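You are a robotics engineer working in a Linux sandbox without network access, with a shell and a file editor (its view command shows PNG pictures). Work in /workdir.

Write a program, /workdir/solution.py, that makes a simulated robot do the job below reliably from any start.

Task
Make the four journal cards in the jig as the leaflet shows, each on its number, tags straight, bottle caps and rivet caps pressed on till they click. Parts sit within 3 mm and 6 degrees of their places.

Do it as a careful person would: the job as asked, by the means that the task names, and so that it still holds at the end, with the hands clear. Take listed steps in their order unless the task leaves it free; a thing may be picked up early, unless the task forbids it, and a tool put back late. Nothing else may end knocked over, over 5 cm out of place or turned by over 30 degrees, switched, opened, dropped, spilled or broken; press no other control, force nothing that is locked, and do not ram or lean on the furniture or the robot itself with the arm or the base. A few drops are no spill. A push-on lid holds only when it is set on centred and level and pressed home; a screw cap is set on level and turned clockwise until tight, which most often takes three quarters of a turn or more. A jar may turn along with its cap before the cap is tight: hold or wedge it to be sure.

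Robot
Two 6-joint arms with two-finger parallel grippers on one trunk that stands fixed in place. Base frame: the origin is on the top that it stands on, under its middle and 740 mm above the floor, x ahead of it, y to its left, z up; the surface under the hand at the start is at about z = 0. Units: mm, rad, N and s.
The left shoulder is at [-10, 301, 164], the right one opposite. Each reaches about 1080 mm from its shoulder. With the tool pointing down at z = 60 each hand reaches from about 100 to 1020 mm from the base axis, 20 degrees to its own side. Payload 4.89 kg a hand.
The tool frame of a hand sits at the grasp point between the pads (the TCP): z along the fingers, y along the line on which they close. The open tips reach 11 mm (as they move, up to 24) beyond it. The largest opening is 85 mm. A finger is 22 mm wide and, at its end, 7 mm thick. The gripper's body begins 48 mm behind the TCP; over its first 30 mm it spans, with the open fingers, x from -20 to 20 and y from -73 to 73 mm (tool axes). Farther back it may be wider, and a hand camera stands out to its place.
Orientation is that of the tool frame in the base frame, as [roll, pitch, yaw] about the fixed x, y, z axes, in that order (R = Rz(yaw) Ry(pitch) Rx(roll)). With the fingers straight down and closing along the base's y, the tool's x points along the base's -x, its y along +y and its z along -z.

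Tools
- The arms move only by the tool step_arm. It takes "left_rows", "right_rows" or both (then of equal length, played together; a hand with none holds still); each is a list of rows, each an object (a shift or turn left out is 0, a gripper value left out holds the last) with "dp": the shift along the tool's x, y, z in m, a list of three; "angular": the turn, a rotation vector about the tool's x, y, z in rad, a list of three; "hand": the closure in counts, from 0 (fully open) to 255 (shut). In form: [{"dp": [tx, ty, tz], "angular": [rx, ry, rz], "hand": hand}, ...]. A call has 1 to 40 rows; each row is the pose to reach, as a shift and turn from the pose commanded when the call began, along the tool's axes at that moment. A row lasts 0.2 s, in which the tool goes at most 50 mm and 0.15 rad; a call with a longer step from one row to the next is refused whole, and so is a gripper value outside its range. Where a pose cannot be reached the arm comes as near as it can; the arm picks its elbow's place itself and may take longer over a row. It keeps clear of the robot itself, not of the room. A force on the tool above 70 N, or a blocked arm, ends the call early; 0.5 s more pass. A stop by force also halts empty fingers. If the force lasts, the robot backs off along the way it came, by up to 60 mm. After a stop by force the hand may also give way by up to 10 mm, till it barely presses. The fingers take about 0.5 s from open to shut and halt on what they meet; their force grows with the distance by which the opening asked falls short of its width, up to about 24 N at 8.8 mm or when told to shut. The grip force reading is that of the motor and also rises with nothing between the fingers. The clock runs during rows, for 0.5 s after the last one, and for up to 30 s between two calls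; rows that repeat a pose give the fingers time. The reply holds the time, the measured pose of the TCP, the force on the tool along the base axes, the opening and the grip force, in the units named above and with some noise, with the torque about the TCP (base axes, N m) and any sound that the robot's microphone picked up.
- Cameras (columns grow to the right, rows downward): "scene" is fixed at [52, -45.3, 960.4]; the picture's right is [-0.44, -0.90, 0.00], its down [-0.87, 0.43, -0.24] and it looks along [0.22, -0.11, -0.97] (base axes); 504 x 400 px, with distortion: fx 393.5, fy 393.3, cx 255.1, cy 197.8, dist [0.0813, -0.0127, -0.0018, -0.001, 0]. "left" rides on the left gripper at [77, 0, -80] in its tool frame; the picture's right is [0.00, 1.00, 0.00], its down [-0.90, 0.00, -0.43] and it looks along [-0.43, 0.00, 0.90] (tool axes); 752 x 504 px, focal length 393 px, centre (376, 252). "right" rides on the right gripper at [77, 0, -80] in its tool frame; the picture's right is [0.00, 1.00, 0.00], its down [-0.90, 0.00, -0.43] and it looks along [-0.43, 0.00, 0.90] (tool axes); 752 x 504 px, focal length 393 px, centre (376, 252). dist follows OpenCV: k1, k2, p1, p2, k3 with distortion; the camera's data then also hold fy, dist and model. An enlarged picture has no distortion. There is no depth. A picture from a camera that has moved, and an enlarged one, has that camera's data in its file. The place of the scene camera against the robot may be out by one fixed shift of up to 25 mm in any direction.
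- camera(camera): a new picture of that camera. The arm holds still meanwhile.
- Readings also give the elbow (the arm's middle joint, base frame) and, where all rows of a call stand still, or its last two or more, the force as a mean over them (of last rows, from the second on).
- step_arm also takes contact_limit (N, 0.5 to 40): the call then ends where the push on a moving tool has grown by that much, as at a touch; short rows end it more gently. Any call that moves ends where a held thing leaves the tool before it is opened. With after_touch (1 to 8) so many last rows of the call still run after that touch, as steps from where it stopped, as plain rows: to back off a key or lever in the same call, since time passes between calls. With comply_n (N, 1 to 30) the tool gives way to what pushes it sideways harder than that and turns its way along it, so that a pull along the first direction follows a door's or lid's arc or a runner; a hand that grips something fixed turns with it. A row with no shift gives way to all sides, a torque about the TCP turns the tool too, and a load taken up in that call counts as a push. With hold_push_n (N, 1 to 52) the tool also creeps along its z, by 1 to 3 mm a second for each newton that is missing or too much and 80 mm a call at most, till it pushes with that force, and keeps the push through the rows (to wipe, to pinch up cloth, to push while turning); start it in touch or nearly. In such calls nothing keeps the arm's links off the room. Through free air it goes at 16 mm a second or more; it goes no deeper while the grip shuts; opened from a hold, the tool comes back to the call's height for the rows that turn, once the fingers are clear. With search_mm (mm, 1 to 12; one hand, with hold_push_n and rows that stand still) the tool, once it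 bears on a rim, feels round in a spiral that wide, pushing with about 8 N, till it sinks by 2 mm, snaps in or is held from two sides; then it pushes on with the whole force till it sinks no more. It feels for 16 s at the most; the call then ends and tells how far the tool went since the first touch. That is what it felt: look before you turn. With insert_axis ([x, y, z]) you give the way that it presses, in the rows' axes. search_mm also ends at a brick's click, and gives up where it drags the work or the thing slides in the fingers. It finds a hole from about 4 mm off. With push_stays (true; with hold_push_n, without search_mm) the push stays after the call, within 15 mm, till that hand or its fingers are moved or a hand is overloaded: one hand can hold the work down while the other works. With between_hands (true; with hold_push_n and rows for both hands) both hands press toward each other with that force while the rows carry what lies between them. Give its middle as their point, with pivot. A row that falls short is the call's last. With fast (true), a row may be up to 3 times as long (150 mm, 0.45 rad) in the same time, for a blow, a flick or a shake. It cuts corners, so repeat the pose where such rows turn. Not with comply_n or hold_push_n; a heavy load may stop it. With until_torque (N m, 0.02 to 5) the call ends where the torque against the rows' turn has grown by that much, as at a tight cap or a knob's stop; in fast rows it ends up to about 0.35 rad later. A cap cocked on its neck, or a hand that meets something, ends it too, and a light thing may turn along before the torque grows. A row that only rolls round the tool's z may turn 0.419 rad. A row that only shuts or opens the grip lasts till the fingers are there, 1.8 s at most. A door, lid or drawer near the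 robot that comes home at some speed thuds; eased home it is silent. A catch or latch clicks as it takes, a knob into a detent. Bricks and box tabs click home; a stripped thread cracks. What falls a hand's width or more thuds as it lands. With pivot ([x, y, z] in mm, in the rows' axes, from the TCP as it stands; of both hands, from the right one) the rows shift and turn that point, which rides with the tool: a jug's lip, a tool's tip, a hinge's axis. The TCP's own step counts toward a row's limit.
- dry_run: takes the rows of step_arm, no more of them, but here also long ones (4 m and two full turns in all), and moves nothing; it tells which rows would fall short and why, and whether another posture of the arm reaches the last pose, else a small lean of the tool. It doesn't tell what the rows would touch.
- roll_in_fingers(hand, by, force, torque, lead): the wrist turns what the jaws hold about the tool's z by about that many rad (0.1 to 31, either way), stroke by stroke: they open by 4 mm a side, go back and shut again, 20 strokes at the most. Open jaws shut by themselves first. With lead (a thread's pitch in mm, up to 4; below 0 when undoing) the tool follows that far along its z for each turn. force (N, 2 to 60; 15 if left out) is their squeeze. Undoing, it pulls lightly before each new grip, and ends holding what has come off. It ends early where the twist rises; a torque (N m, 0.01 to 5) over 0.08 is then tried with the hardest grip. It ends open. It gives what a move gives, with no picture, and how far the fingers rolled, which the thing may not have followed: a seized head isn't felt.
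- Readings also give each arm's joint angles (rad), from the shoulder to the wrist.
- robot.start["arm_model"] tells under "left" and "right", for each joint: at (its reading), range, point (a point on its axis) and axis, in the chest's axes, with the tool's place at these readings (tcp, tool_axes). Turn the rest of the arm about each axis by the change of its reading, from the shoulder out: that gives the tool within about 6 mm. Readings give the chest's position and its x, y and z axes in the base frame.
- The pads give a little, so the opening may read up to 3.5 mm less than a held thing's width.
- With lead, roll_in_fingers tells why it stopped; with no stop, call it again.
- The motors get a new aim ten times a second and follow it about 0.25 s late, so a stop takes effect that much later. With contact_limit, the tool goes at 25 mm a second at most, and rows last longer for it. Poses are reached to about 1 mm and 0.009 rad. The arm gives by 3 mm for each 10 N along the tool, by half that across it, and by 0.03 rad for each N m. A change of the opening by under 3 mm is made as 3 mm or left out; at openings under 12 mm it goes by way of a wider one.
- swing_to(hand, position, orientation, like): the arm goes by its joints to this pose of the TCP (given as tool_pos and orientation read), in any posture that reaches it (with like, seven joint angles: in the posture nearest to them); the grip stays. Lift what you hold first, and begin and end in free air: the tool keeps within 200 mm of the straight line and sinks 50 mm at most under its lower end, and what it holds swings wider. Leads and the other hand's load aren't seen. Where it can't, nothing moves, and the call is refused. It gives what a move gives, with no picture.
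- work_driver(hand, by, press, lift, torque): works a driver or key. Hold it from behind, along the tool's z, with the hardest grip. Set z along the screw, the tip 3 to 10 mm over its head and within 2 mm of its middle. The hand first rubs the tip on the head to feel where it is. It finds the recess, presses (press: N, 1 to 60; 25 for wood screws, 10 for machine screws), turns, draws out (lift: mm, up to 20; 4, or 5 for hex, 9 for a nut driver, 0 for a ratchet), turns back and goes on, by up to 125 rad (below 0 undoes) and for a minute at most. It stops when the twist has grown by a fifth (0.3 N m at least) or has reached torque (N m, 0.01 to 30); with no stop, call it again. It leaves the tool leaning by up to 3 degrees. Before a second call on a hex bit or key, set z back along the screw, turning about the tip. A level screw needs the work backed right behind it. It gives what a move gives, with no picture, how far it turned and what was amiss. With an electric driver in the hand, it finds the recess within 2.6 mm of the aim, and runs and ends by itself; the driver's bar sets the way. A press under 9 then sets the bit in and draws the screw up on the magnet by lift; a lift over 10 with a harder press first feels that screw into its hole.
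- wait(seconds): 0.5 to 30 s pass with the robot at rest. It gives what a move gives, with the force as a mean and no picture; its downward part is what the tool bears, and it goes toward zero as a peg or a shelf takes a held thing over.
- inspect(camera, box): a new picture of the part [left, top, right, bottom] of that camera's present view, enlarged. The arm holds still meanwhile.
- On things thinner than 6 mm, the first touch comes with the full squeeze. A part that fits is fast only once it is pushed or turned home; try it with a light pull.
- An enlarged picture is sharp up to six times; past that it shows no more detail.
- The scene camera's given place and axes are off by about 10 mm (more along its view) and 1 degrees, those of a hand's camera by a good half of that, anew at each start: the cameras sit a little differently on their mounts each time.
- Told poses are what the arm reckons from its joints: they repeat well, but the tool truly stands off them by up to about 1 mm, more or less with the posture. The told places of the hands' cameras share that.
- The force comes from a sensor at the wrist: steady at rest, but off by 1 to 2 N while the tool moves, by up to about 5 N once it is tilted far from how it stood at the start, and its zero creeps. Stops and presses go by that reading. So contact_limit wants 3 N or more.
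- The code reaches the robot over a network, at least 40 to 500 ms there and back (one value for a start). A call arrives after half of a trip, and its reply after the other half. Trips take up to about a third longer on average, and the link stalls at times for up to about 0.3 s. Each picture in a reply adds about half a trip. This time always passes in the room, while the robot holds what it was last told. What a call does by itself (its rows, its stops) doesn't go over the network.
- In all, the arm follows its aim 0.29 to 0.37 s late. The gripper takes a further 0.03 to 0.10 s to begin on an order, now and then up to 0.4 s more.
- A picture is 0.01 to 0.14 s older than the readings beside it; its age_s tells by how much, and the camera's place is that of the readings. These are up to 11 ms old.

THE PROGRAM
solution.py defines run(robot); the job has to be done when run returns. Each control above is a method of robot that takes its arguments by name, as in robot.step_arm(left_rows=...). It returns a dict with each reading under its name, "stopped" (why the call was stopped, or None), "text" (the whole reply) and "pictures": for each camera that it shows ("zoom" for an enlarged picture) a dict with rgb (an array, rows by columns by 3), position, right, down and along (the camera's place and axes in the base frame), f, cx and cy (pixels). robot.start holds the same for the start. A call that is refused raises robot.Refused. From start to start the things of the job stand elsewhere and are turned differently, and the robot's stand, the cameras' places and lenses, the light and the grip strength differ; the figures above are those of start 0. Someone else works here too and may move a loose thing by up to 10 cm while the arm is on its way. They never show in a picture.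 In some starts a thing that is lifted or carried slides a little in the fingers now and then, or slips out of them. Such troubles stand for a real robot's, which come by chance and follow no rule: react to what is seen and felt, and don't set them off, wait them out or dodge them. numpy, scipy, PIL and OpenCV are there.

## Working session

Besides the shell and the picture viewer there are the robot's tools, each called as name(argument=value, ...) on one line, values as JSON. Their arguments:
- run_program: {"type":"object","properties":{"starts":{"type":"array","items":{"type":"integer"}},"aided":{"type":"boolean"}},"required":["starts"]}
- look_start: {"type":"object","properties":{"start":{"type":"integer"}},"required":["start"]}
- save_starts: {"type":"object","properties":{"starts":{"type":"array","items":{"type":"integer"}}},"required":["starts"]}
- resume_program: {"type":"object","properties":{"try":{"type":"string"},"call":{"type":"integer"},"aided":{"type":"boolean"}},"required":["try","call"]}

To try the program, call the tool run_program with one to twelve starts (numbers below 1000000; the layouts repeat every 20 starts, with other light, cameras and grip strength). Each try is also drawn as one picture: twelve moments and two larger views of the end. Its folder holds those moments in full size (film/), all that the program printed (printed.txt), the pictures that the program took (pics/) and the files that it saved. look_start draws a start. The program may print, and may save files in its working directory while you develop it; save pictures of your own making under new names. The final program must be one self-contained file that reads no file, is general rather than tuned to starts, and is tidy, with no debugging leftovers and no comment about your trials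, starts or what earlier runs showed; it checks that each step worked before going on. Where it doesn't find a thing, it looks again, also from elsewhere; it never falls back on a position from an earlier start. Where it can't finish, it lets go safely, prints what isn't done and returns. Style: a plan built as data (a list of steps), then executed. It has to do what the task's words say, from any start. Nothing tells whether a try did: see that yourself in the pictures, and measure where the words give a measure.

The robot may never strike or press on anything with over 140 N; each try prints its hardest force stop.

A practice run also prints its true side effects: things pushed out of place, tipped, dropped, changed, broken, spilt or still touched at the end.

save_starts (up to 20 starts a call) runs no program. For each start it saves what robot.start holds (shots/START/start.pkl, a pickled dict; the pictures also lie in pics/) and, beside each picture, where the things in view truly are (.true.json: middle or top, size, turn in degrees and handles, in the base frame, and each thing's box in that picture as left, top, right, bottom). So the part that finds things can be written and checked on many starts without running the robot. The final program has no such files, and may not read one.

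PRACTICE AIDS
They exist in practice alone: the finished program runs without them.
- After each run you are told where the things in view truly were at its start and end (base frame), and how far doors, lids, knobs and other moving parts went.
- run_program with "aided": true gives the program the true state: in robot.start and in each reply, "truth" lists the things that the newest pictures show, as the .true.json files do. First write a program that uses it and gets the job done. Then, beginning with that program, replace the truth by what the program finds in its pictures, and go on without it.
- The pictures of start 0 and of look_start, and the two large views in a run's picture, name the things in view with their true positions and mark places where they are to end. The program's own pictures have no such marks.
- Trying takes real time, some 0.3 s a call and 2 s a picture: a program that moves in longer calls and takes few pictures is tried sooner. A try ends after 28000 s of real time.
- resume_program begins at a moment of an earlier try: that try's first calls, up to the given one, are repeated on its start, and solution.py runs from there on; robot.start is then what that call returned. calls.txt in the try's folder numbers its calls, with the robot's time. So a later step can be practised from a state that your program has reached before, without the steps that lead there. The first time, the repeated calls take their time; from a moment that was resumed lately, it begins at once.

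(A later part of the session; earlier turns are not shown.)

View /workdir/runs/056_start342/film.png

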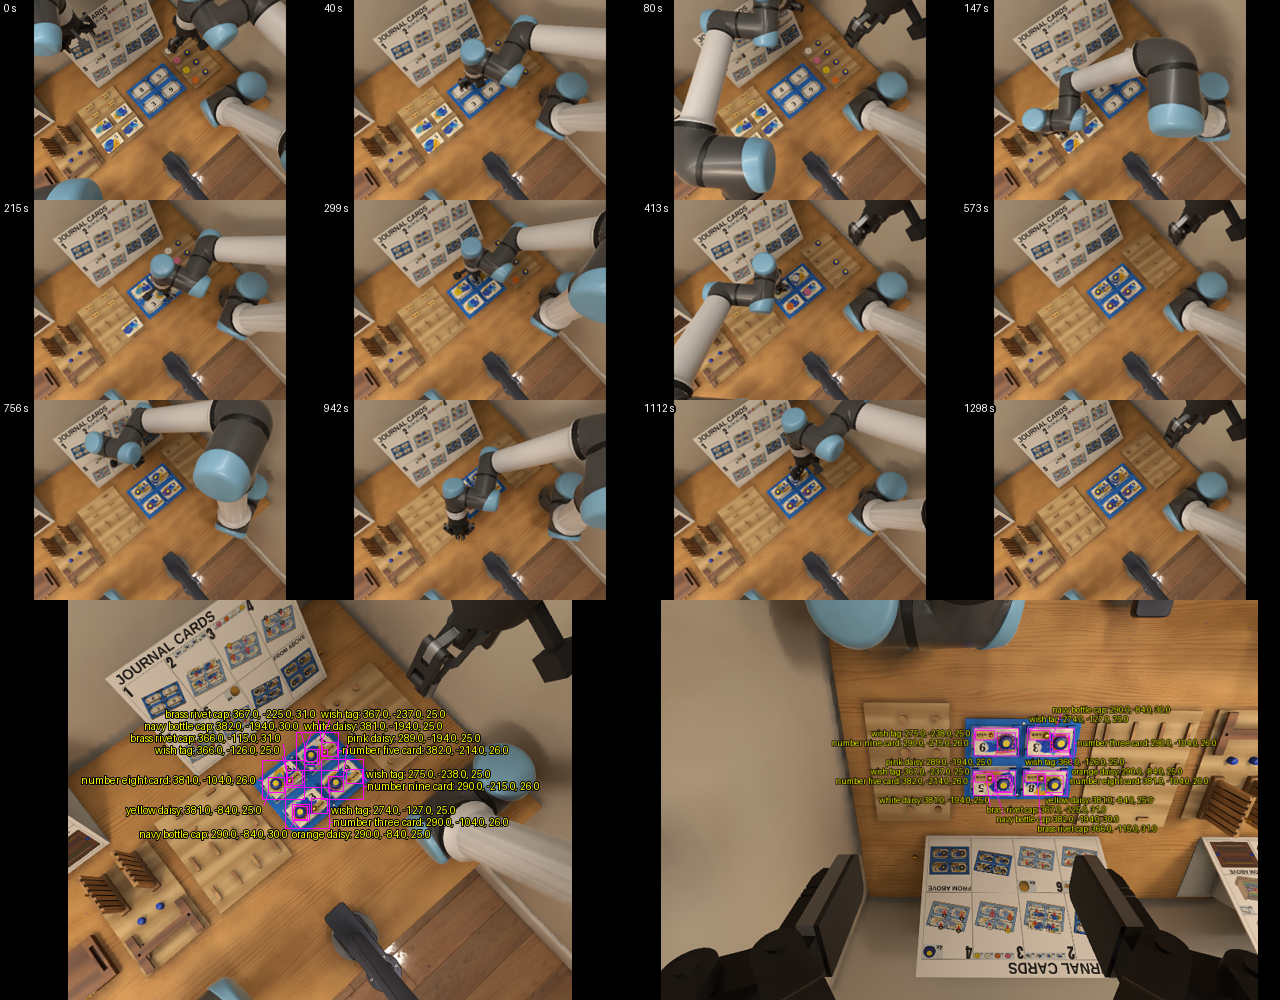

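```bash
cd /workdir && ls && wc -l src/*.py && cmp solution.py solution_v56.py && cat src/e_shot.py
```

```text
build.sh
dev
pics
runs
shots
solution.py
solution_v44.py
solution_v56.py
src
src_v33
src_v37
src_v38
src_v40
src_v44
src_v55
start0
tmp
xb.sh
   107 src/a_head.py
   140 src/b_kit.py
   115 src/c_kin.py
    51 src/d_room.py
   354 src/e_shot.py
   255 src/f_hand.py
   122 src/g_hold.py
   337 src/h_cell.py
   247 src/hh_plan.py
   359 src/i_work.py
  2087 total


# ---------------------------------------------------------------- pictures

class Shot:
    """A picture of a hand camera, with what stood in front of that camera."""

    def __init__(self, picture, hand, blockers, load=()):
        self.rgb = np.asarray(picture['rgb'], np.float32)
        self.tone = cv2.GaussianBlur(np.sqrt(self.rgb + 4), (0, 0), 0.7)
        axes = np.array([picture[name] for name in ('right', 'down', 'along')], float).T
        self.told = Pose(np.array(picture['position'], float), Rotation.from_matrix(axes).as_matrix())
        self.focal = picture['f']
        self.middle = np.array([picture['cx'], picture['cy']]) - 0.5
        self.hand, self.blockers, self.load = hand, blockers, load
        self.noise = np.median(np.linalg.norm(self.tone[:, 2:] - self.tone[:, :-2], axis=2)) / 2

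    @property
    def pose(self):
        return self.told @ self.hand.correction

    def project(self, points):
        local = self.pose.inverse() @ points
        return self.middle + self.focal * local[..., :2] / np.maximum(local[..., 2:], 1)

    def pixel_size(self, point):
        return (self.pose.inverse() @ point)[..., 2] / self.focal

    def shows(self, points, blockers=()):
        """Which points lie in the picture with nothing known in front of them."""
        pixels = self.project(points)
        free = ((pixels > 2) & (pixels < np.array(self.rgb.shape[1::-1]) - 3)).all(axis=-1)
        for solid in [*self.blockers, *blockers]:
            into = solid.pose.inverse()
            eye = into @ self.pose.p
            rays = into @ points - eye + 1e-9
            half = np.array(solid.size) / 2
            low, high = (half * [-1, -1, 0] - eye) / rays, (half * [1, 1, 2] - eye) / rays
            enters, leaves = np.minimum(low, high).max(axis=-1), np.maximum(low, high).min(axis=-1)
            free &= (enters > leaves) | (enters > 1) | (leaves < 0)
        return free

    @staticmethod
    def read(image, pixels):
        pixels = pixels.astype(np.float32)
        flat = pixels.reshape(len(pixels), -1, 2)
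        values = cv2.remap(image, flat[..., 0], flat[..., 1], cv2.INTER_LINEAR, borderMode=cv2.BORDER_REPLICATE)
        return values.reshape(*pixels.shape[:-1], 3)

    def colours(self, points):
        return self.read(self.rgb, self.project(points))

    def patch(self, plane, half, cell):
        """The picture laid on a plane (rows along its x, columns along its y), and where that holds."""
        x, y = (np.arange(-round(h / cell), round(h / cell) + 1) * cell for h in half)
        points = plane @ np.stack(np.meshgrid(x, y, [0.0], indexing='ij'), axis=-1)[:, :, 0]
        blur = 0.4 * cell / max(self.pixel_size(plane.p), 1e-3)
        image = cv2.GaussianBlur(self.rgb, (0, 0), min(blur, 8)) if blur > 0.6 else self.rgb
        free = self.shows(points[::3, ::3]).astype(np.uint8)
        free = cv2.erode(cv2.resize(free, (len(y), len(x)), interpolation=cv2.INTER_NEAREST), np.ones((5, 5)))
        return self.read(image, self.project(points)), free > 0

    def grain(self, plane, half, cell):
        """Directions of the edges on a plane, as complex numbers with twice their angle."""
        image, free = self.patch(plane, half, cell)
        tone = cv2.GaussianBlur(np.sqrt(image + 4), (0, 0), 0.7)
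        slope = np.gradient(tone, axis=0) + 1j * np.gradient(tone, axis=1)
        power = (np.abs(slope) ** 2).sum(axis=2)
        floor = 6 * np.median(power[free]) + 0.002 if free.any() else 1
        return ndimage.gaussian_filter((slope ** 2).sum(axis=2) / (power + floor) * free, 0.6), free

    def outline(self, kind, pose):
        """The edges of a thing that face this camera, in the thing's frame."""
        eye = pose.inverse() @ self.pose.p
        if kind.period:
            rays = kind.rims[..., :3] - eye
            outward = np.cross(kind.rims[..., 3:], UP)
            outermost = np.argmax((rays * outward).sum(axis=2) / np.abs(rays[..., 2]), axis=0)
            rim = kind.rims[outermost, np.arange(len(outermost))]
            return np.vstack([kind.marks, rim[rim[:, 2] < kind.height]])
        cloud = kind.rims[..., :3].reshape(-1, 3)
        pixels = self.project(pose @ cloud)
        hull = cv2.convexHull(pixels.astype(np.float32), returnPoints=False)[:, 0]
        hull = np.append(hull, hull[0])
        way = np.cumsum([0, *np.linalg.norm(np.diff(pixels[hull], axis=0), axis=1)])
        stops = np.linspace(0, way[-1], 97)
        places = np.stack([np.interp(stops, way, axis) for axis in cloud[hull].T], axis=1)
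        along = places[2::2] - places[:-2:2]
        rim = np.hstack([places[1::2], along / (np.linalg.norm(along, axis=1, keepdims=True) + 1e-9)])
        return np.vstack([rim, kind.marks])

    def trace(self, thing, offset, reach, blockers=()):
        """Find a thing's edges near where its pose, shifted by an offset, puts them.

        Gives the points, the way across the edge at each (square to the line of sight),
        how far along that way the edge shows, and how clearly.
        """
        pose = thing.pose.shifted(offset)
        edges = self.outline(thing.kind, pose)
        blockers = blockers if thing is self.hand.load else [*blockers, *self.load]
        edges = edges[self.shows(pose @ edges[:, :3], blockers)]
        if len(edges) < 3:
            return np.empty((0, 3)), np.empty((0, 3)), np.empty(0), np.empty(0)
        seen = self.pose.inverse() @ pose
        places, along = seen @ edges[:, :3], edges[:, 3:] @ seen.R.T
        across = np.cross(along, places)
        across /= np.linalg.norm(across, axis=1, keepdims=True)
        pixel = places[:, 2].mean() / self.focal
        blur = max(0.7 * pixel, reach / 8, 0.06)
        steps = np.arange(-round(2 * reach / blur) - 5, round(2 * reach / blur) + 6) * blur / 2
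        points = (places[:, None, None] + steps[:, None, None] * across[:, None, None]
                  + np.linspace(-0.4, 0.4, 5)[:, None] * along[:, None, None])
        profile = self.read(self.tone, self.middle + self.focal * points[..., :2] / points[..., 2:]).mean(axis=2)
        rise = np.linalg.norm(ndimage.gaussian_filter1d(profile, 2, axis=1, order=1, mode='nearest'), axis=2)
        peaks = (rise >= np.roll(rise, 1, axis=1)) & (rise >= np.roll(rise, -1, axis=1))
        merit = np.sqrt(rise) * peaks * np.exp(-(steps / reach) ** 2)
        best, row = 1 + np.argmax(merit[:, 1:-1], axis=1), np.arange(len(edges))
        before, at, after = rise[row, best - 1], rise[row, best], rise[row, best + 1]
        shift = np.clip(0.5 * (before - after) / (before - 2 * at + after - 1e-9), -1, 1)
        contrast = 5 * at * peaks[row, best]
        clarity = contrast ** 2 / (contrast ** 2 + (0.15 + 2 * self.noise) ** 2)
        return thing.pose @ edges[:, :3], across @ self.pose.R.T, steps[best] + shift * blur / 2, clarity


def seek(shot, kind, centre, reach, cell, yaws=None, count=1, stances=(spun(0),)):
    """The likeliest poses, with their scores, of a thing near centre and at its height, in any of these stances."""
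    if yaws is None:
        yaws = np.linspace(0, kind.period, 1 + int(kind.period * kind.radius / cell / 2.5), endpoint=False)
    poses = [stance @ spun(yaw) for stance in stances for yaw in yaws]
    eye, outlines = shot.pose.p - centre, []
    for pose in poses:
        edges = kind.marks if len(kind.marks) else shot.outline(kind, pose.shifted(centre))
        rays = pose @ [edges[:, :3], edges[:, :3] + 0.1 * edges[:, 3:]] - eye
        outlines.append((eye + rays * (kind.height - eye[2]) / rays[..., 2:])[..., :2] / cell)
    size = int(np.abs(outlines).max()) + 2
    grain, _ = shot.grain(Pose(centre + kind.height * UP), np.broadcast_to(reach, 2) + size * cell, cell)
    grain = np.dstack([grain.real, grain.imag]).astype(np.float32)
    scores = []
    for places, ahead in outlines:
        doubled = 2 * np.arctan2(*(ahead - places).T[::-1]) + np.pi
        template = np.zeros((2 * size + 1, 2 * size + 1, 2), np.float32)
        cells = tuple(np.round(places).astype(int).T + size)
        np.add.at(template, cells, np.stack([np.cos(doubled), np.sin(doubled)], axis=1))
        scores.append(cv2.matchTemplate(grain, template, cv2.TM_CCORR) / len(places))
    score = np.max(scores, axis=0)
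    peaks = np.argwhere(score == ndimage.maximum_filter(score, int(min(kind.size[:2]) / cell / 2) * 2 + 1))
    peaks = sorted(map(tuple, peaks), key=lambda peak: -score[peak])[:count]
    return [(poses[np.argmax([one[peak] for one in scores])]
             .shifted(centre + at_height((peak - (np.array(score.shape) - 1) / 2) * cell, 0)), score[peak])
            for peak in peaks]


LEVEL = (5, 5, 0, 0, 0, 0.2)
UPRIGHT = (5, 5, 8, 0, 0, 0.2)
TILTED = (5, 5, 0, 0.15, 0.15, 0.2)
LOOSE = (5, 5, 8, 0.15, 0.15, 0.2)
LEANINGS = [[Pose(np.zeros(3), rot(turn(direction) @ [0, tilt * DEG, 0])) for tilt in (11, 22, 33, 44)]
            for direction in np.arange(8) * np.pi / 4]


def nudge(twist):
    return Pose(twist[:3], rot(twist[3:]))


def fit(thing, shots, slack, reach=2.0, blockers=(), play=0.0):
    """Move a thing till its edges lie on those in the shots; gives the share of them that was found.

    slack is how far the thing may be out, along and about the base axes, and play is how far
    the first of two shots may disagree with the second.
    """
    stiffness, moved = (np.array([*slack, play, play, play]) + 1e-6) ** -2, np.zeros(9)
    finest = max(0.4, *(shot.pixel_size(thing.top) for shot in shots))
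    for span in [*np.geomspace(max(reach, 2 * finest), finest, 5), finest]:
        rows, gaps, weights, shares = [], [], [], []
        for shot in shots:
            earlier = shot is not shots[-1]
            points, across, gap, clarity = shot.trace(thing, earlier * moved[6:], span, blockers)
            rows.append(np.hstack([across, np.cross(points - thing.middle, across), earlier * across]))
            gaps.append(gap)
            weights.append(clarity * 20 / (20 + len(gap)))
            shares.append(np.sum(clarity * (np.abs(gap) < 0.7 * span)) / max(len(gap), 24))
        rows, gaps, weights = np.vstack(rows), np.concatenate(gaps), np.concatenate(weights)
        step = np.zeros(9)
        for width in span * np.array([1, 0.6, 0.45, 0.4]):
            trust = weights / (1 + ((gaps - rows @ step) / width) ** 2) ** 2 / (0.3 * span) ** 2
            step = np.linalg.solve(rows.T * trust @ rows + np.diag(stiffness),
                                   rows.T @ (trust * gaps) - moved * stiffness)
        moved += step
        thing.pose = Pose(thing.middle + step[:3], rot(step[3:6])) @ thing.pose.shifted(-thing.middle)
    return min(shares) * np.exp(-moved[6:] @ moved[6:] / 3.0 ** 2)


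def read_digit(shot, plane, half):
    """The digit printed round a plane's origin, and how well it matches."""
    x, y = np.meshgrid((np.arange(32) - 15.5) / 16 * half[0], (23.5 - np.arange(48)) / 24 * half[1])
    if not shot.shows(plane @ np.dstack([x, y, 0 * x])[::8, ::8]).all():
        return None, 0
    matches = []
    for dx, dy in itertools.product(np.arange(-3, 4) * 0.7, repeat=2):
        light = shot.colours(plane @ np.dstack([x + dx, y + dy, 0 * x])).max(axis=2)
        ink = -np.minimum(light, np.percentile(light, 60)).reshape(12, 4, 8, 4).mean(axis=(1, 3)).ravel()
        ink = (ink - ink.mean()) / (ink.std() + 1)
        for digit, drawing in DIGITS.items():
            model = np.array(['.+#'.index(c) for c in drawing.replace(' ', '')])
            matches.append((np.mean(ink * (model - model.mean())) / model.std(), digit))
    return max(matches)[::-1]


def read_number(shot, thing, place, half):
    """Label a thing by its digit and turn its frame so that the digit is upright; gives the match."""
    readings = [(read_digit(shot, pose @ Pose.flat(*place, thing.kind.height), half), pose)
                for pose in (thing.pose, thing.pose @ spun(np.pi))]
    (thing.label, match), thing.pose = max(
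        readings, key=lambda reading: reading[0][1] + 0.1 * np.cos(reading[1].yaw + np.pi / 2))
    return match


def find_jig(shot):
    """The rough pose of the blue plate in a wide picture, or None."""
    plane, half, cell = Pose.flat(400, 0, PLATE.height), np.array([400, 900]), 3
    image, free = shot.patch(plane, half, cell)
    blue = ndimage.binary_closing(free & (image[..., 2] > 1.3 * image[..., 0] + 10))
    labels, _ = ndimage.label(blue)
    for label in 1 + np.argsort(-np.bincount(labels.ravel())[1:])[:3]:
        middle, size, angle = cv2.minAreaRect(np.argwhere(labels == label).astype(np.float32))
        if np.allclose(sorted(size, reverse=True), np.divide(PLATE.size[:2], cell), rtol=0.13):
            yaw = angle * DEG + (size[0] < size[1]) * np.pi / 2
            place = (np.array(middle) - (np.array(blue.shape) - 1) / 2) * cell
            return plane @ Pose.flat(*place, 0, wrap(yaw + np.pi / 2, np.pi) - np.pi / 2)
    return None


def find_border(shot, guess, reach, length, ends):
    """Where the wood of the table meets something paler, near a guess whose x points at that thing.

    With ends, wood is to show again past both ends of the border. Gives its pose and contrast.
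    """
    cell, band = 2, 5
    template = np.ones((2 * band, round(length / cell) + 6 * band * ends), np.float32)
    template[band:, 3 * band * ends:template.shape[1] - 3 * band * ends] = -1
    half = np.add(reach, np.multiply(template.shape, cell / 2))
    best = (0, guess)
    for turns in (np.arange(-12, 13, 2), np.arange(-1.5, 2, 0.5)):
        for plane in [Pose(guess.p, best[1].R @ turn(angle * DEG)) for angle in turns]:
            image, free = shot.patch(plane, half, cell)
            wood = (image[..., 0] - image[..., 2]) / (image[..., 0] + image[..., 2] + 10)
            middling = np.percentile(wood[free], 85) - 0.2 if free.any() else 0
            wood = np.clip(wood - middling, -0.15, 0.15) * free
            score = cv2.matchTemplate(wood.astype(np.float32), template, cv2.TM_CCORR) / template.size / 0.15
            peak = np.unravel_index(score.argmax(), score.shape)
            if score[peak] > best[0]:
                best = (score[peak], plane @ Pose.flat(*(peak - (np.array(score.shape) - 1) / 2) * cell, 0))
    return best[::-1]


def align_camera(hand, shots, jig):
    """Find how a camera sits on its mount, and where the pockets are, from shots taken all round them.

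    Gives the root mean square of what is left over.
    """
    sightings = []
    for shot in shots:
        yaws = jig.pose.yaw + np.arange(-5, 6) * DEG
        seen = Thing(POCKETS, seek(shot, POCKETS, jig.pose.p, 24, 1.5, yaws)[0][0])
        if fit(seen, [shot], LOOSE, 3) > 0.4:
            points = POCKETS.marks[::4, :3]
            points = points[shot.shows(seen.pose @ points)]
            sightings.append((shot.told, points, shot.pose.inverse() @ (seen.pose @ points)))
    if len(sightings) < 4:
        return np.inf

    def unpack(x):
        return nudge(x[:6]), jig.pose @ Pose.flat(x[6], x[7], 0, x[8])

    def misses(x):
        correction, pose = unpack(x)
        result = [0.2 * x[:6] / [10, 10, 10, 0.01, 0.01, 0.01]]
        for told, points, local in sightings:
            model = (told @ correction).inverse() @ (pose @ points)
            result.append((model[:, :2] * local[:, 2:] / model[:, 2:] - local[:, :2]).ravel())
        return np.concatenate(result)

    solution = optimize.least_squares(misses, np.zeros(9), x_scale='jac', loss='soft_l1', f_scale=0.3)
    hand.correction, jig.pose = unpack(solution.x)
    return np.sqrt(np.mean(solution.fun ** 2))


def tint(shot, thing, radius, x=0.0):
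    """The colours, white balanced, on what shows of a circle on top of a thing."""
    points = thing.pose @ ring(radius, thing.kind.height, x, 24)[:, :3]
    shown = shot.shows(points)
    return shot.colours(points[shown] if shown.any() else points) / shot.hand.white + 0.01


def sheen(shot, rivet):
    """The colours all over a rivet cap, however it lies."""
    upright = Thing(RIVET, Pose(rivet.middle - 8 * UP))
    return np.vstack([tint(shot, upright, radius) for radius in (0.8, 2, 3.2, 4.4)])


def mirrored(shot, tag):
    """Whether the word on a tag shows mirrored: its small letters then fill the upper strip, not the lower one."""
    upper, lower = (shot.colours(tag.pose @ [(x, side * y, TAG.height) for x in np.arange(-4, 11, 0.25)
                                             for y in (2, 2.5, 3)])[:, 1].mean() for side in (1, -1))
    return upper < 0.92 * lower


def recognise(shot, thing):
    """Whether a thing has the looks of its kind; cards and daisies get their label."""
    if thing.kind is CARD:
        return read_number(shot, thing, *CARD_DIGIT) > 0.6
    if thing.kind is DAISY:
        colour = np.median(tint(shot, thing, 9), axis=0)
        thing.label = min(DAISY_COLOURS, key=lambda name: np.linalg.norm(colour / colour[0] - DAISY_COLOURS[name]))
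        thing.pose = thing.pose @ spun(wrap(thing.pose.yaw, DAISY.period) - thing.pose.yaw - np.pi / 2)
        return True
    if thing.kind is CAP:
        disc, skirt = (np.median(tint(shot, thing, radius), axis=0) for radius in (4, 9.5))
        return disc[2] < 0.5 * disc[0] and skirt[2] > 1.2 * skirt[0]
    if thing.kind is CAP.back:
        red, green, blue = np.vstack([tint(shot, thing, radius) for radius in (5.5, 8, 11)]).T
        return np.mean((blue > 1.3 * green) & (green < 1.6 * red)) > 0.7
    if thing.kind in TAG.faces:
        eyelet, body = (np.median(tint(shot, thing, radius, TAG_HOLE), axis=0) for radius in (4, 6.2))
        return (eyelet[1] < 0.66 * eyelet[0] and 0.7 < body[1] / body[0] < 1.05
                and mirrored(shot, thing) == (thing.kind is TAG.back))
    red, green, blue = sheen(shot, thing).T
    return np.mean(green - blue > 0.37 * red) > (0.5 if thing.rough else 0.75)


def identify(trial, part, shots):
    """Whether a fitted shape is a part's: it lies just as that part did, or else it has the right looks."""
    if trial.kind is part.kind and part.kind.period and not part.rough:
        trial.pose = trial.pose.spun_toward(part.pose, part.kind.period)
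        if np.dot(trial.pose.apart(part.pose), [1, 40]) < 4:
            return True
    return any(recognise(shot, trial) for shot in shots[::-1])


def spot(shot, kind, centre, reach, leaning=False):
    """The parts of a kind that a shot shows near centre and at about its height, the clearest first."""
    found, cell = [], 1.5 if kind is CARD else 1.0
    stances = sum(LEANINGS, []) if leaning else [spun(0)]
    for pose, score in seek(shot, kind, centre, reach, cell, count=8, stances=stances):
        if score > 0.28:
            (pose, _), = seek(shot, kind, pose.p, 4, 0.7 * cell, [0], stances=[Pose(np.zeros(3), pose.R)])
            thing = Thing(kind, pose, rough=True)
            if leaning:
                fit(thing, [shot], LOOSE, max(3, kind.radius / 7))
            share, light = fit(thing, [shot], LOOSE if leaning else LEVEL, 2 + leaning), sheen(shot, thing)[:, 1]
            dull = kind is RIVET and light.max() < 1.45 * np.percentile(light, 15)
            if share > (0.62 if dull or leaning else 0.45) and thing.pose.tilt < 44 * DEG and recognise(shot, thing):
                found.append(thing)
    return found
```

```bash
cd /workdir && cat src/h_cell.py && cat dev/off.py && cat tmp/v.py
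```

```text
# ---------------------------------------------------------------- the workplace

TABLE = block((-400, -2000, -200), (1500, 2000, 0))
MAST = [block((-50, -32, 0), (48, 32, 135)),
        Solid(Pose(np.array([-6.0, 0, 0]), rot([0, -0.1, 0])), (88, 88, 1000), True),
        block((-130, -100, 900), (105, 40, 1100))]
WORK = block((-400, -2000, -200), (1500, 2000, 46))
CLUTTER_HEIGHT = 125.0
WALL_GAP = 3.5          # between the table's edge and the wall
TILE = np.array([105.0, 130.0])
SIDE_STEPS = [(-62, 0, -25), (-35, 60, -25), (-35, -60, -25), (0, 70, -20), (0, -70, -20), (40, 0, -30), (0, 0, -110)]
CALIBRATION_VIEWS = [(120, 300, 20), (60, 220, -20), (0, 300, 20), (0, 300, -20),      # heading, distance, aside
                     (-60, 220, 20), (-120, 300, -20), (-180, 220, 0)]


def corners(centre, half):
    return centre + np.array(list(itertools.product(*((-h, h) for h in np.broadcast_to(half, 2)), (0, 15))))


def frame(thing, pose=None):
    """Points that take in a thing with some room round it."""
    return (pose or thing.pose) @ corners(0, np.array(thing.kind.size[:2]) / 2 + 12)


class Cell:
    """The two hands and what is known of the things round them."""

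    def __init__(self, robot):
        self.hands = [Hand(robot, 'right'), Hand(robot, 'left')]
        self.active = self.hands[0]
        self.tall = [*MAST, block((150, -2000, 0), (1500, 2000, CLUTTER_HEIGHT))]
        self.low = [TABLE]
        self.pockets = {}
        self.loose = []
        self.placed = {}
        self.stands = []
        self.tiles = []
        self.viewpoints = []

    # ---- getting about

    def solids(self, *without):
        things = [*self.pockets.values(), *self.loose, *self.placed.values()]
        return self.low + [solid for thing in things if thing not in without for solid in solids_of(thing)]

    def near(self, point, reach, without=None):
        return [solid for solid in self.solids(without)
                if np.hypot(*(solid.pose.p - point)[:2]) < reach + np.hypot(*solid.size[:2]) / 2]

    def cover(self, thing):
        """The solids that may hide a thing's edges."""
        return [solid for solid in self.near(thing.pose.p, thing.kind.radius + 15, thing)
                if solid.pose.p[2] + solid.size[2] > thing.pose.p[2] + 2.5]

    def obstacles(self, hand, solids=(WORK,), parked=True, margin=ARM_GAP):
        """What a hand has to avoid: the tall things, the other arm and these solids."""
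        other, = (one for one in self.hands if one is not hand)
        return Obstacles([*self.tall, *solids], other.bulk(other.home if parked else other.pose, margin))

    def fly(self, hand, goal, gap=None):
        hand.rise()
        route = hand.route(goal, hand.gap if gap is None else gap, self.obstacles(hand, parked=False))
        if route is None:
            raise Trouble(f'the {hand.side} arm has no free way')
        hand.trail = [hand.aim] + route[2::4]
        hand.follow(route, gap)

    def park(self, hand):
        if hand.aim.apart(hand.home)[0] > 5:
            self.fly(hand, hand.home)

    def travel(self, hand, goal, gap=None):
        if hand is not self.active:
            self.park(self.active)
            self.active = hand
        self.fly(hand, goal, gap)

    def vantages(self, hand, point, distance, wanted_aside=0):
        """Free poses from which a hand's camera faces a point, each with its cost and heading."""
        options = [(abs(lean + 8) / 20 + abs(aside - wanted_aside) / 15, heading,
                    vantage(pointing(heading * DEG, lean * DEG), point, distance, 17 * DEG, aside * DEG))
                   for heading in range(0, 360, 30) for lean in (0, -15, 15, 30) for aside in (0, -20, 20)]
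        room = hand.clearance([pose for *_, pose in options], OPEN, self.obstacles(hand, margin=50)).min(axis=0)
        return [(cost + max(0, 50 - free) / 25, *rest) for (cost, *rest), free in zip(options, room) if free > 12]

    def look(self, point, half, distance):
        """A shot of the surroundings of a point, from a place that has not been used for it yet."""
        used = [eye for target, eye in self.viewpoints if np.linalg.norm(target - point) < 30]
        samples = np.vstack([corners(point, half * share)[::2] for share in (0.2, 0.6)])
        options = []
        for hand in self.hands:
            for cost, heading, pose in self.vantages(hand, point, distance) if hand.aligned else ():
                repeats = sum(max(0, 1 - 2 * np.linalg.norm(pose @ CAMERA_MOUNT.p - eye) / distance) for eye in used)
                cost += 6 * hand.hidden(pose, samples, self.tall) + 5 * repeats + 0.5 * (heading % 180 != 0)
                options.append((cost + 0.2 * hand.effort(pose) + (hand is not self.active), hand, pose))
        if not options and distance < 400:
            return self.look(point, half, distance + 50)
        if not options:
            raise Trouble('there is no free view')
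        _, hand, pose = min(options, key=lambda option: option[0])
        self.viewpoints.append((point, pose @ CAMERA_MOUNT.p))
        self.travel(hand, pose, OPEN)
        shot = hand.shoot(corners(point, half))
        shot.blockers += self.tall
        return shot

    # ---- the first survey

    def survey(self):
        for hand in self.hands:
            hand.follow([hand.aim])
            self.park(hand)
        overview, jig = self.overview()
        self.find_walls(overview, jig)
        for hand in self.hands:
            self.align(hand, jig, overview)
        if not self.pockets:
            raise Trouble('the pockets of the jig cannot be made out')
        self.find_back_wall()
        self.scan()
        self.find_boards()

    def overview(self):
        for hand, heading in itertools.product(self.hands, (0, 25, -25)):
            self.travel(hand, Pose(hand.home.p + [70, 0, 0], pointing(heading * DEG)), OPEN)
            shot = hand.shoot()
            pose = find_jig(shot)
            if pose is not None:
                return shot, Thing(POCKETS, pose)
        raise Trouble('the jig is nowhere to be seen')

    def find_walls(self, shot, jig):
        """Set out the side wall, the leaning leaflet with the wall behind it, and the clutter on the left."""
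        x, y, _ = jig.pose.p
        wall, _ = find_border(shot, Pose.flat(400, y - 420, 0, -np.pi / 2), (220, 0), 500, False)
        side = Solid(wall @ Pose.flat(200 + WALL_GAP, 0, 0), (400, 3000, 1500))
        shot.blockers.append(side)
        edge, _ = find_border(shot, Pose.flat(x + 200, y, 0), (100, 150), LEAFLET_WIDTH, True)
        shot.blockers.pop()
        slope = Pose(np.zeros(3), rot([0, -LEAFLET_SLOPE, 0]))
        leaflet = Solid(edge @ slope @ Pose.flat(LEAFLET_LENGTH / 2, 0, -10), (LEAFLET_LENGTH, LEAFLET_WIDTH + 4, 10))
        back = edge.p[0] + LEAFLET_LENGTH * np.cos(LEAFLET_SLOPE)
        self.tall = [*MAST, side, leaflet, block((back, -2000, 0), (1500, 2000, 1500)),
                     block((150, y + 400, 0), (back, 2000, CLUTTER_HEIGHT)),
                     block((edge.p[0] - 40, y + 410, 0), (back, 2000, 280))]
        xs = np.arange(x - 165, back - TILE[0] / 2, 2 * TILE[0])
        ys = np.linspace(wall.p[1] + TILE[1] - 10, y + 400 - TILE[1], 1 + int((y + 400 - wall.p[1]) / TILE[1] / 2))
        self.tiles = [np.array([min(u, edge.p[0] - 50) if abs(v - edge.p[1]) < 200 else u, v, 0])
                      for k, v in enumerate(ys) for u in xs[::(-1) ** k]]

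    def find_back_wall(self):
        """Move the wall behind the leaflet back to where the table ends, if that shows beside the leaflet."""
        side, _, back = self.tall[len(MAST):][:3]
        guess = Pose.flat(back.pose.p[0] - back.size[0] / 2 + 20, side.pose.p[1] + side.size[0] / 2 + 41, 0)
        self.tiles.append(guess.p - [110, -40, 0])
        with suppress(Trouble):
            shot = self.look(guess.p - [45, 0, 0], 90, 430)
            shot.blockers.remove(back)
            end, contrast = find_border(shot, guess, (50, 0), 56, False)
            if contrast > 0.5:
                back.pose = back.pose.shifted([end.p[0] - guess.p[0] + 16, 0, 0])

    def align(self, hand, jig, overview):
        """Calibrate a hand's camera on the empty jig; the first hand also reads the pockets' numbers."""
        shots, seen = [], Thing(POCKETS, jig.pose)
        for first in (0, 30):
            for heading, distance, aside in CALIBRATION_VIEWS:
                options = [(cost + abs(wrap(other - heading - first, 360)) / 20, pose)
                           for cost, other, pose in self.vantages(hand, jig.top, distance, aside)]
                with suppress(Trouble, ValueError):
                    self.travel(hand, min(options, key=lambda option: option[0])[1], OPEN)
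                    shots.append(hand.shoot(corners(jig.top, (70, 95))))
            hand.aligned = min(align_camera(hand, shots, seen) for _ in range(3)) < 0.35
            if hand.aligned:
                break
        if not hand.aligned:
            return
        pockets = [Thing(POCKET, seen.pose @ Pose.flat(*place, 0)) for place in POCKET_PLACES]
        hand.white = np.median(np.vstack([tint(shot, pocket, 16) for shot in shots for pocket in pockets]), axis=0)
        if not self.pockets:
            jig.pose = seen.pose
            for pocket in pockets:
                clearest = max(shots, key=lambda shot: read_number(shot, pocket, *POCKET_DIGIT))
                read_number(clearest, pocket, *POCKET_DIGIT)
                self.pockets[pocket.label] = pocket
            self.low += solids_of(Thing(PLATE, jig.pose.shifted(-PLATE.height * UP)))
        if hand is overview.hand:
            self.find_walls(overview, jig)

    def scan(self):
        """Look over the whole table for the parts as they are laid out."""
        shots = []
        for tile in self.tiles:
            with suppress(Trouble):
                shots.append((tile, self.look(tile, TILE + 50, 430)))
        for (kind, way), (tile, shot) in itertools.product(HANDLING.items(), shots):
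            for part in spot(shot, kind, at_height(tile, way.lying), TILE + 5):
                if self.is_new(part, shot):
                    self.note(part)
                    part.rough = not way.stand
                    self.stands += [(kind, part.pose)] * bool(way.stand)
                    self.low += [Solid(part.pose @ Pose.flat(x, 0, -way.lying), (*size, way.lying), kind.round)
                                 for x, *size in way.stand]

    def find_boards(self):
        """Set out each board in the pose in which most of its stands come under the parts found."""
        yaws = np.arange(0, 360, 0.25) * DEG
        for board, stands in STANDS.items():
            parts = [part for part in self.loose if part.kind in stands]
            pairs = np.array([(part.pose.p[:2], stand) for part in parts for stand in stands[part.kind]])
            if parts:
                middles = (pairs[:, 0] - np.exp(1j * yaws)[:, None, None] * pairs[:, 1]) @ [1, 1j]
                votes = np.exp(-np.abs(middles[:, None] - middles[..., None]) ** 2 / 9).sum(axis=2)
                best = np.unravel_index(votes.argmax(), votes.shape)
                pose = Pose.flat(middles[best].real, middles[best].imag, 0, yaws[best[0]])
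                self.low += solids_of(Thing(board, pose))
                for part in parts:
                    part.pose = part.pose if part.kind.period else Pose(part.pose.p, pose.R)

    # ---- keeping track of the parts

    def is_new(self, part, shot):
        """Whether what a shot shows as a part is not some thing already known."""
        ray = (part.middle - shot.pose.p) / np.linalg.norm(part.middle - shot.pose.p)
        for other in [*self.loose, *self.placed.values()]:
            aside = np.linalg.norm(np.cross(other.middle - shot.pose.p, ray))
            if other.kind is part.kind and aside < part.kind.size[1] * (0.7 if other.label == part.label else 0.2):
                return False
            if other.kind is CAP and part.kind is RIVET and aside < CAP.radius:
                return False
        return True

    def note(self, part):
        self.loose = [other for other in self.loose if part.label is None or str(other) != str(part)] + [part]

    def sightings(self, shot, kind, point, reach, thorough):
        """The parts that a shot shows round a point, each slid along the line of sight onto the things below it."""
        ways = [(z, False) for z in (2, 12, 22)] + [(z, True) for z in (8, 20) if thorough and kind is not RIVET]
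        for (z, leaning), face in itertools.product(ways, kind.faces):
            for part in spot(shot, face, at_height(point, z), reach, leaning):
                ray = part.pose.p - shot.pose.p
                feet = part.pose.p + np.outer(np.arange(26, -1, -1) - part.pose.p[2], ray / ray[2])
                solids = Obstacles(self.near(part.pose.p, 60))
                yield replace(part, kind=kind, pose=Pose(feet[np.argmax(solids.distance(feet) < 0.5)], part.pose.R))

    def search(self, kind, label, origin, everywhere):
        """Look for a missing part round the place where it was last, and then maybe all over the table."""
        origin = at_height(origin, 0)
        views = [(origin, 55, 240), (origin, 115, 380), (origin, 70, 280)]
        if everywhere:
            tiles = sorted(self.tiles, key=lambda tile: np.linalg.norm(tile - origin))
            views += [(tile, TILE + 5, 430) for tile in tiles]
        refuted = []
        for again, (point, reach, distance) in itertools.product(range(1 + everywhere), views):
            with suppress(Trouble):
                shot = self.look(point, reach + kind.radius, distance)
                for part in self.sightings(shot, kind, point, reach, again or distance < 300):
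                    checks = sum(np.hypot(*(part.pose.p - place)[:2]) < 12 for place in refuted)
                    if checks < 2 and part.label == label and self.is_new(part, shot):
                        refuted.append(part.pose.p)
                        if self.examine(part) and part.label == label and self.is_new(part, shot):
                            self.note(part)
                            return part
        return None

    def examine(self, part):
        """Look at a part from two sides to see how it lies; tells whether it is there."""
        self.viewpoints = []
        return self.locate(part, [self.look(part.middle, part.kind.radius + 22, 240) for _ in range(2)])

    def view_twice(self, hand, thing, tool, gap=None):
        """Shots of a thing: from off to one side of a tool pose, if there is room, and then hovering over it."""
        hover = hovering(tool)
        sides = [hovering(hover @ Pose(np.array(offset, float))) for offset in SIDE_STEPS]
        room = hand.clearance(sides, gap or hand.gap, self.obstacles(hand)).min(axis=0)
        shots = []
        for pose in [sides[np.argmax(np.minimum(room, 8))]] * int(room.max() > 0) + [hover]:
            self.travel(hand, pose, gap)
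            shots.append(hand.shoot(np.vstack([frame(thing), frame(hand.load, hand.carried)])
                                    if hand.load and pose is hover else frame(thing)))
        return shots

    def pin_down(self, thing, shots):
        """Fit a level thing from several starts, since its edges may run close to others; tells whether it shows."""
        shots, trials = [shot for shot in shots if len(shot.trace(thing, 0, 1)[0]) > 12], [(0.25, thing.pose)]
        for offset in ((0, 0), (1.2, 1.2), (1.2, -1.2), (-1.2, 1.2), (-1.2, -1.2)) if shots else ():
            thing.pose = trials[0][1] @ Pose.flat(*offset, 0)
            share = fit(thing, shots, LEVEL, 1 if any(offset) else 3, self.cover(thing))
            trials.append((share - 0.03 * min(thing.pose.apart(trials[0][1])[0], 2.5) ** 2, thing.pose))
        share, thing.pose = max(trials, key=lambda trial: trial[0])
        return share > trials[0][0]

    def locate(self, part, shots):
        """Fit a part to shots, at whatever height and tilt it lies; tells whether it is there.

        Level poses on the known surfaces come first, and free ones have to fit clearly better.
        """
        kind, cover, foot = part.kind, self.cover(part), part.middle[2] - part.kind.height / 2
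        resting = [[spun(yaw) @ kind.stance(tilt)] for tilt in kind.tilts
                   for yaw in np.arange(0, 360, 30 if 0 < tilt < np.pi else 360) * DEG]
        surfaces = {round(solid.pose.p[2] + solid.size[2], 1) for solid in self.near(part.middle, 12, part)}
        surfaces |= set() if part.rough else {round(foot, 1)}
        fixed = Obstacles([solid for solid in self.solids(part, *self.loose)
                           if solid.size[2] > CARD.height and solid.size is not POST_SIZE])
        twins = [other.middle for other in self.placed.values() if other.kind is kind and other is not part]
        trials = [(z, resting, LEVEL) for z in sorted(surfaces, key=lambda z: abs(z - foot))]
        freer = (resting, UPRIGHT), (resting[:1] + LEANINGS, LOOSE)
        trials += [(z, *free) for z in (foot, 6, 16, 28) for free in freer]
        merit, share, best = 0, 0, part
        for z, groups, slack in trials:
            if merit > (0.85 if slack is LEVEL else 0.66):
                break
            cell = (1.2 if kind is CARD else 0.6) * (1.4 if slack is LOOSE else 1)
            for face, stances, shot in itertools.product(kind.faces, groups, shots):
                (start, _), = seek(shot, face, at_height(part.middle, z), 14, cell, stances=stances)
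                trial = Thing(face, start, part.label)
                if slack is not LEVEL and fit(trial, [shot], slack, 3.5, cover) < 0.4:
                    continue
                found, doubt = fit(trial, shots, slack, 2.5, cover, 0.5), 0.12 * (slack is not LEVEL)
                doubt += 0.1 * (kind is RIVET and not part.rough and abs(trial.pose.tilt - part.pose.tilt) > 1)
                buried = min(fixed.distance(trial.middle[None])[0] + 2.5, trial.middle[2] + 1) < kind.height / 2
                known = any(np.linalg.norm(twin - trial.middle) < 5 for twin in twins)
                if found - doubt > merit and not buried and not known and identify(trial, part, shots):
                    merit, share, best = found - doubt, found, trial
        if merit < 0.42:
            return False
        freed = replace(best)
        if kind is not RIVET and fit(freed, shots, LOOSE, 2.5, cover, 0.5) > share + 0.07:
            best = freed
        if best.kind is kind.back:
            best.pose = best.pose @ Pose(kind.height * UP, rot([np.pi, 0, 0]))
        if kind.round and abs(np.cos(best.pose.tilt)) > 0.5:
            best.pose = best.pose.spun_toward(part.pose, kind.period)
        part.pose, part.label, part.rough = best.pose, best.label, False
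        return True
import glob, json, pickle, sys, time
exec(''.join(open(f).read() for f in sorted(glob.glob('/workdir/src/*.py'))))
np.set_printoptions(precision=2, suppress=True, linewidth=200)
class FakeRobot:
    def __init__(s, k=0): s.start = pickle.load(open(f'/workdir/shots/{k%40}/start.pkl', 'rb'))
def loadshot(name, gap=85, hand=None, correction=None):
    name = name.replace('.png', '')
    j = json.load(open(name+'.json')); j['rgb'] = cv2.imread(name+'.png')[..., ::-1]
    hand = hand or Hand(FakeRobot(), 'left'); hand.gap = gap
    if correction is not None: hand.correction = correction
    s = Shot(j, hand, []); s.blockers = hand.blockers(s.told @ CAMERA_MOUNT.inverse()); return s
def canvas(shot, k=1, gamma=1.0):
    im = (255*(shot.rgb[..., ::-1]/255)**gamma).astype(np.uint8)
    return cv2.resize(im, None, fx=k, fy=k, interpolation=cv2.INTER_CUBIC)
def dots(im, shot, P, col=(0, 255, 0), k=1, r=1):
    for u, v in (shot.project(np.reshape(P, (-1, 3)))+.5)*k-.5: cv2.circle(im, (int(round(u)), int(round(v))), r, col, -1)
def draw(im, shot, thing, col=(0, 255, 0), k=1, r=0):
    P = thing.pose @ shot.outline(thing.kind, thing.pose)[:, :3]; ok = shot.shows(P)
    dots(im, shot, P[ok], col, k, r); dots(im, shot, P[~ok], (0, 0, 255), k, r)
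def sheet(ims, cols, out='/workdir/tmp/a.png', w=None):
    if w: ims = [cv2.resize(i, (w, w*i.shape[0]//i.shape[1]), interpolation=cv2.INTER_AREA) for i in ims]
    while len(ims) % cols: ims.append(ims[0]*0)
    cv2.imwrite(out, np.vstack([np.hstack(ims[i:i+cols]) for i in range(0, len(ims), cols)]))
CAL0 = nudge(np.array([-0.61, -1.56, -8.94, 0.00336, 0.00439, 0.00723]))
def loadstate(run, only=None):
    st = pickle.load(open(f'/workdir/runs/{run}/state.pkl', 'rb'))
    hands = {s: Hand(FakeRobot(int(run.split('start')[1])), s) for s in ('left', 'right')}
    for s, h in hands.items(): h.correction = Pose(*st['cal'][s][:2]); h.white = st['cal'][s][2]; h.gap = 85
    shots = []
    files = sorted(glob.glob(f'/workdir/runs/{run}/pics/*_zoom.png'), key=lambda f: int(f.split('/')[-1].split('_')[0]))
    st['files'] = files
    for k, d in enumerate(st['shots']):
        if only is not None and k not in only: shots.append(None); continue
        if d['rgb'] is None: d['rgb'] = cv2.imread(files[k])[..., ::-1]
        p, R = d['told']; h = hands[d['side']]; h.gap = d.get('gap', 85)
        s = Shot(dict(rgb=d['rgb'], position=p, right=R[:, 0], down=R[:, 1], along=R[:, 2], f=d['f'], cx=d['middle'][0]+.5, cy=d['middle'][1]+.5), h, [])
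        s.blockers = h.blockers(s.told @ CAMERA_MOUNT.inverse()); shots.append(s)
    return st, hands, shots
def drawsolid(im, s, so, col=(255, 0, 255), k=1):
    p, R, size, _ = so; P = Pose(p, R); h = np.array(size, float)/2
    if max(size) > 1000: return
    c = loop([(h[0], h[1]), (-h[0], h[1]), (-h[0], -h[1]), (h[0], -h[1])], size[2], 4)[:, :3]
    dots(im, s, P @ c, col, k, 0)
KINDS = {k.name: k for k in (CARD, TAG, DAISY, CAP, RIVET, POCKET)}
def loadcell(k, path=None):
    st = pickle.load(open(path or f"/workdir/runs/{'019' if k < 12 else '020'}_start{k}/survey.pkl", 'rb'))
    cell = Cell(FakeRobot(k))
    solids = [Solid(Pose(p, R), size, r) for p, R, size, r in st['solids']]
    cell.tall, cell.low, cell.tiles = solids[:st['ntall']], solids[st['ntall']:], st['tiles']
    if path is None: cell.tall = (list(MAST) if isinstance(MAST, (list, tuple)) else [MAST]) + cell.tall[1:]
    if path is None: cell.tall[-1].pose.p[1] += 80
    for n, p, R, label in st['things']:
        t = Thing(KINDS[n], Pose(p, R), label)
        if n == 'rivet cap' and path is None: t.pose.p[2] = max(s.pose.p[2]+s.size[2] for s in cell.low if s.size[0] > 100 and (np.abs(s.pose.inverse() @ p)[:2] < np.array(s.size[:2])/2).all())
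        if n == 'pocket': cell.pockets[label] = t
        else: cell.loose.append(t)
    for h in cell.hands:
        h.aligned = True; h.aim = h.pose = h.home; h.angles = h.arm.joints(h.home)
    return cell
def show(g, part):
    if g.hand is None: return None
    t = part.pose @ g.hold.tool
    return f"{g.cost:.1f} {g.hand.side} lean {180-t.tilt/DEG:.0f} cam {'up' if t.R[2,0]>0 else 'down'} yaw {t.yaw/DEG:.0f} x {g.hold.tool.p[0]:.0f} open {g.hold.opening:.0f} depth {-tips_below(t, g.hold.width, part.pose.p[2]):.1f} {'direct' if g.goal else 'HAUL %s' % g.haul if g.haul is not None else 'RELAY %d>%d' % (g.hold.before/DEG, g.hold.after/DEG)}"
def fixcell(cell, k):
    l = cell.tall[len(MAST)+1]; l.size = (l.size[0], 424, l.size[2])
    cell.tall[len(MAST)].pose.p[1] -= WALL_GAP
    b = cell.tall[len(MAST)+2]; b.pose.p[0] = 726 + b.size[0]/2
    for p in cell.loose:
        if HANDLING[p.kind].stand: cell.stands.append((p.kind, p.pose))
    for kk, x, y in ((4,273,-435),(13,287,-638),(15,225,-402),(17,244,-420),(19,249,-427)):
        cell.loose = [p for p in cell.loose if not (kk == k and p.kind is RIVET and np.hypot(p.pose.p[0]-x, p.pose.p[1]-y) < 5)]
    if k == 15: cell.loose.append(Thing(RIVET, Pose.flat(612,-435,0)))
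    for p in cell.loose:
        if k == 7 and np.hypot(p.pose.p[0]-445, p.pose.p[1]+522) < 5: p.pose.p[1] = -525
        for kk, x, y in ((2,431,-503),(19,511,-418)):
            if kk == k and np.hypot(p.pose.p[0]-x, p.pose.p[1]-y) < 5: p.pose = p.pose @ RIVET.stance(np.pi)
exec(open('/workdir/dev/off.py').read())
import os
run=sys.argv[1]; want=[int(a) for a in sys.argv[2:]]
calls=[int(l.split()[0]) for l in open(f'/workdir/runs/{run}/calls.txt') if 'inspect' in l]
files = sorted(glob.glob(f'/workdir/runs/{run}/pics/*_zoom.png'), key=lambda f: int(f.split('/')[-1].split('_')[0]))
print(len(calls), len(files))
ims=[]
for c,f in zip(calls,files):
    if want[0]<=c<=want[1]:
        im=cv2.imread(f); cv2.putText(im,str(c),(8,45),0,1.5,(0,255,255),3); ims.append(im); j=json.load(open(f[:-3]+'json')); print(c,f,j['position'],j['along'],j['f'])
sheet(ims,4,w=470)
```

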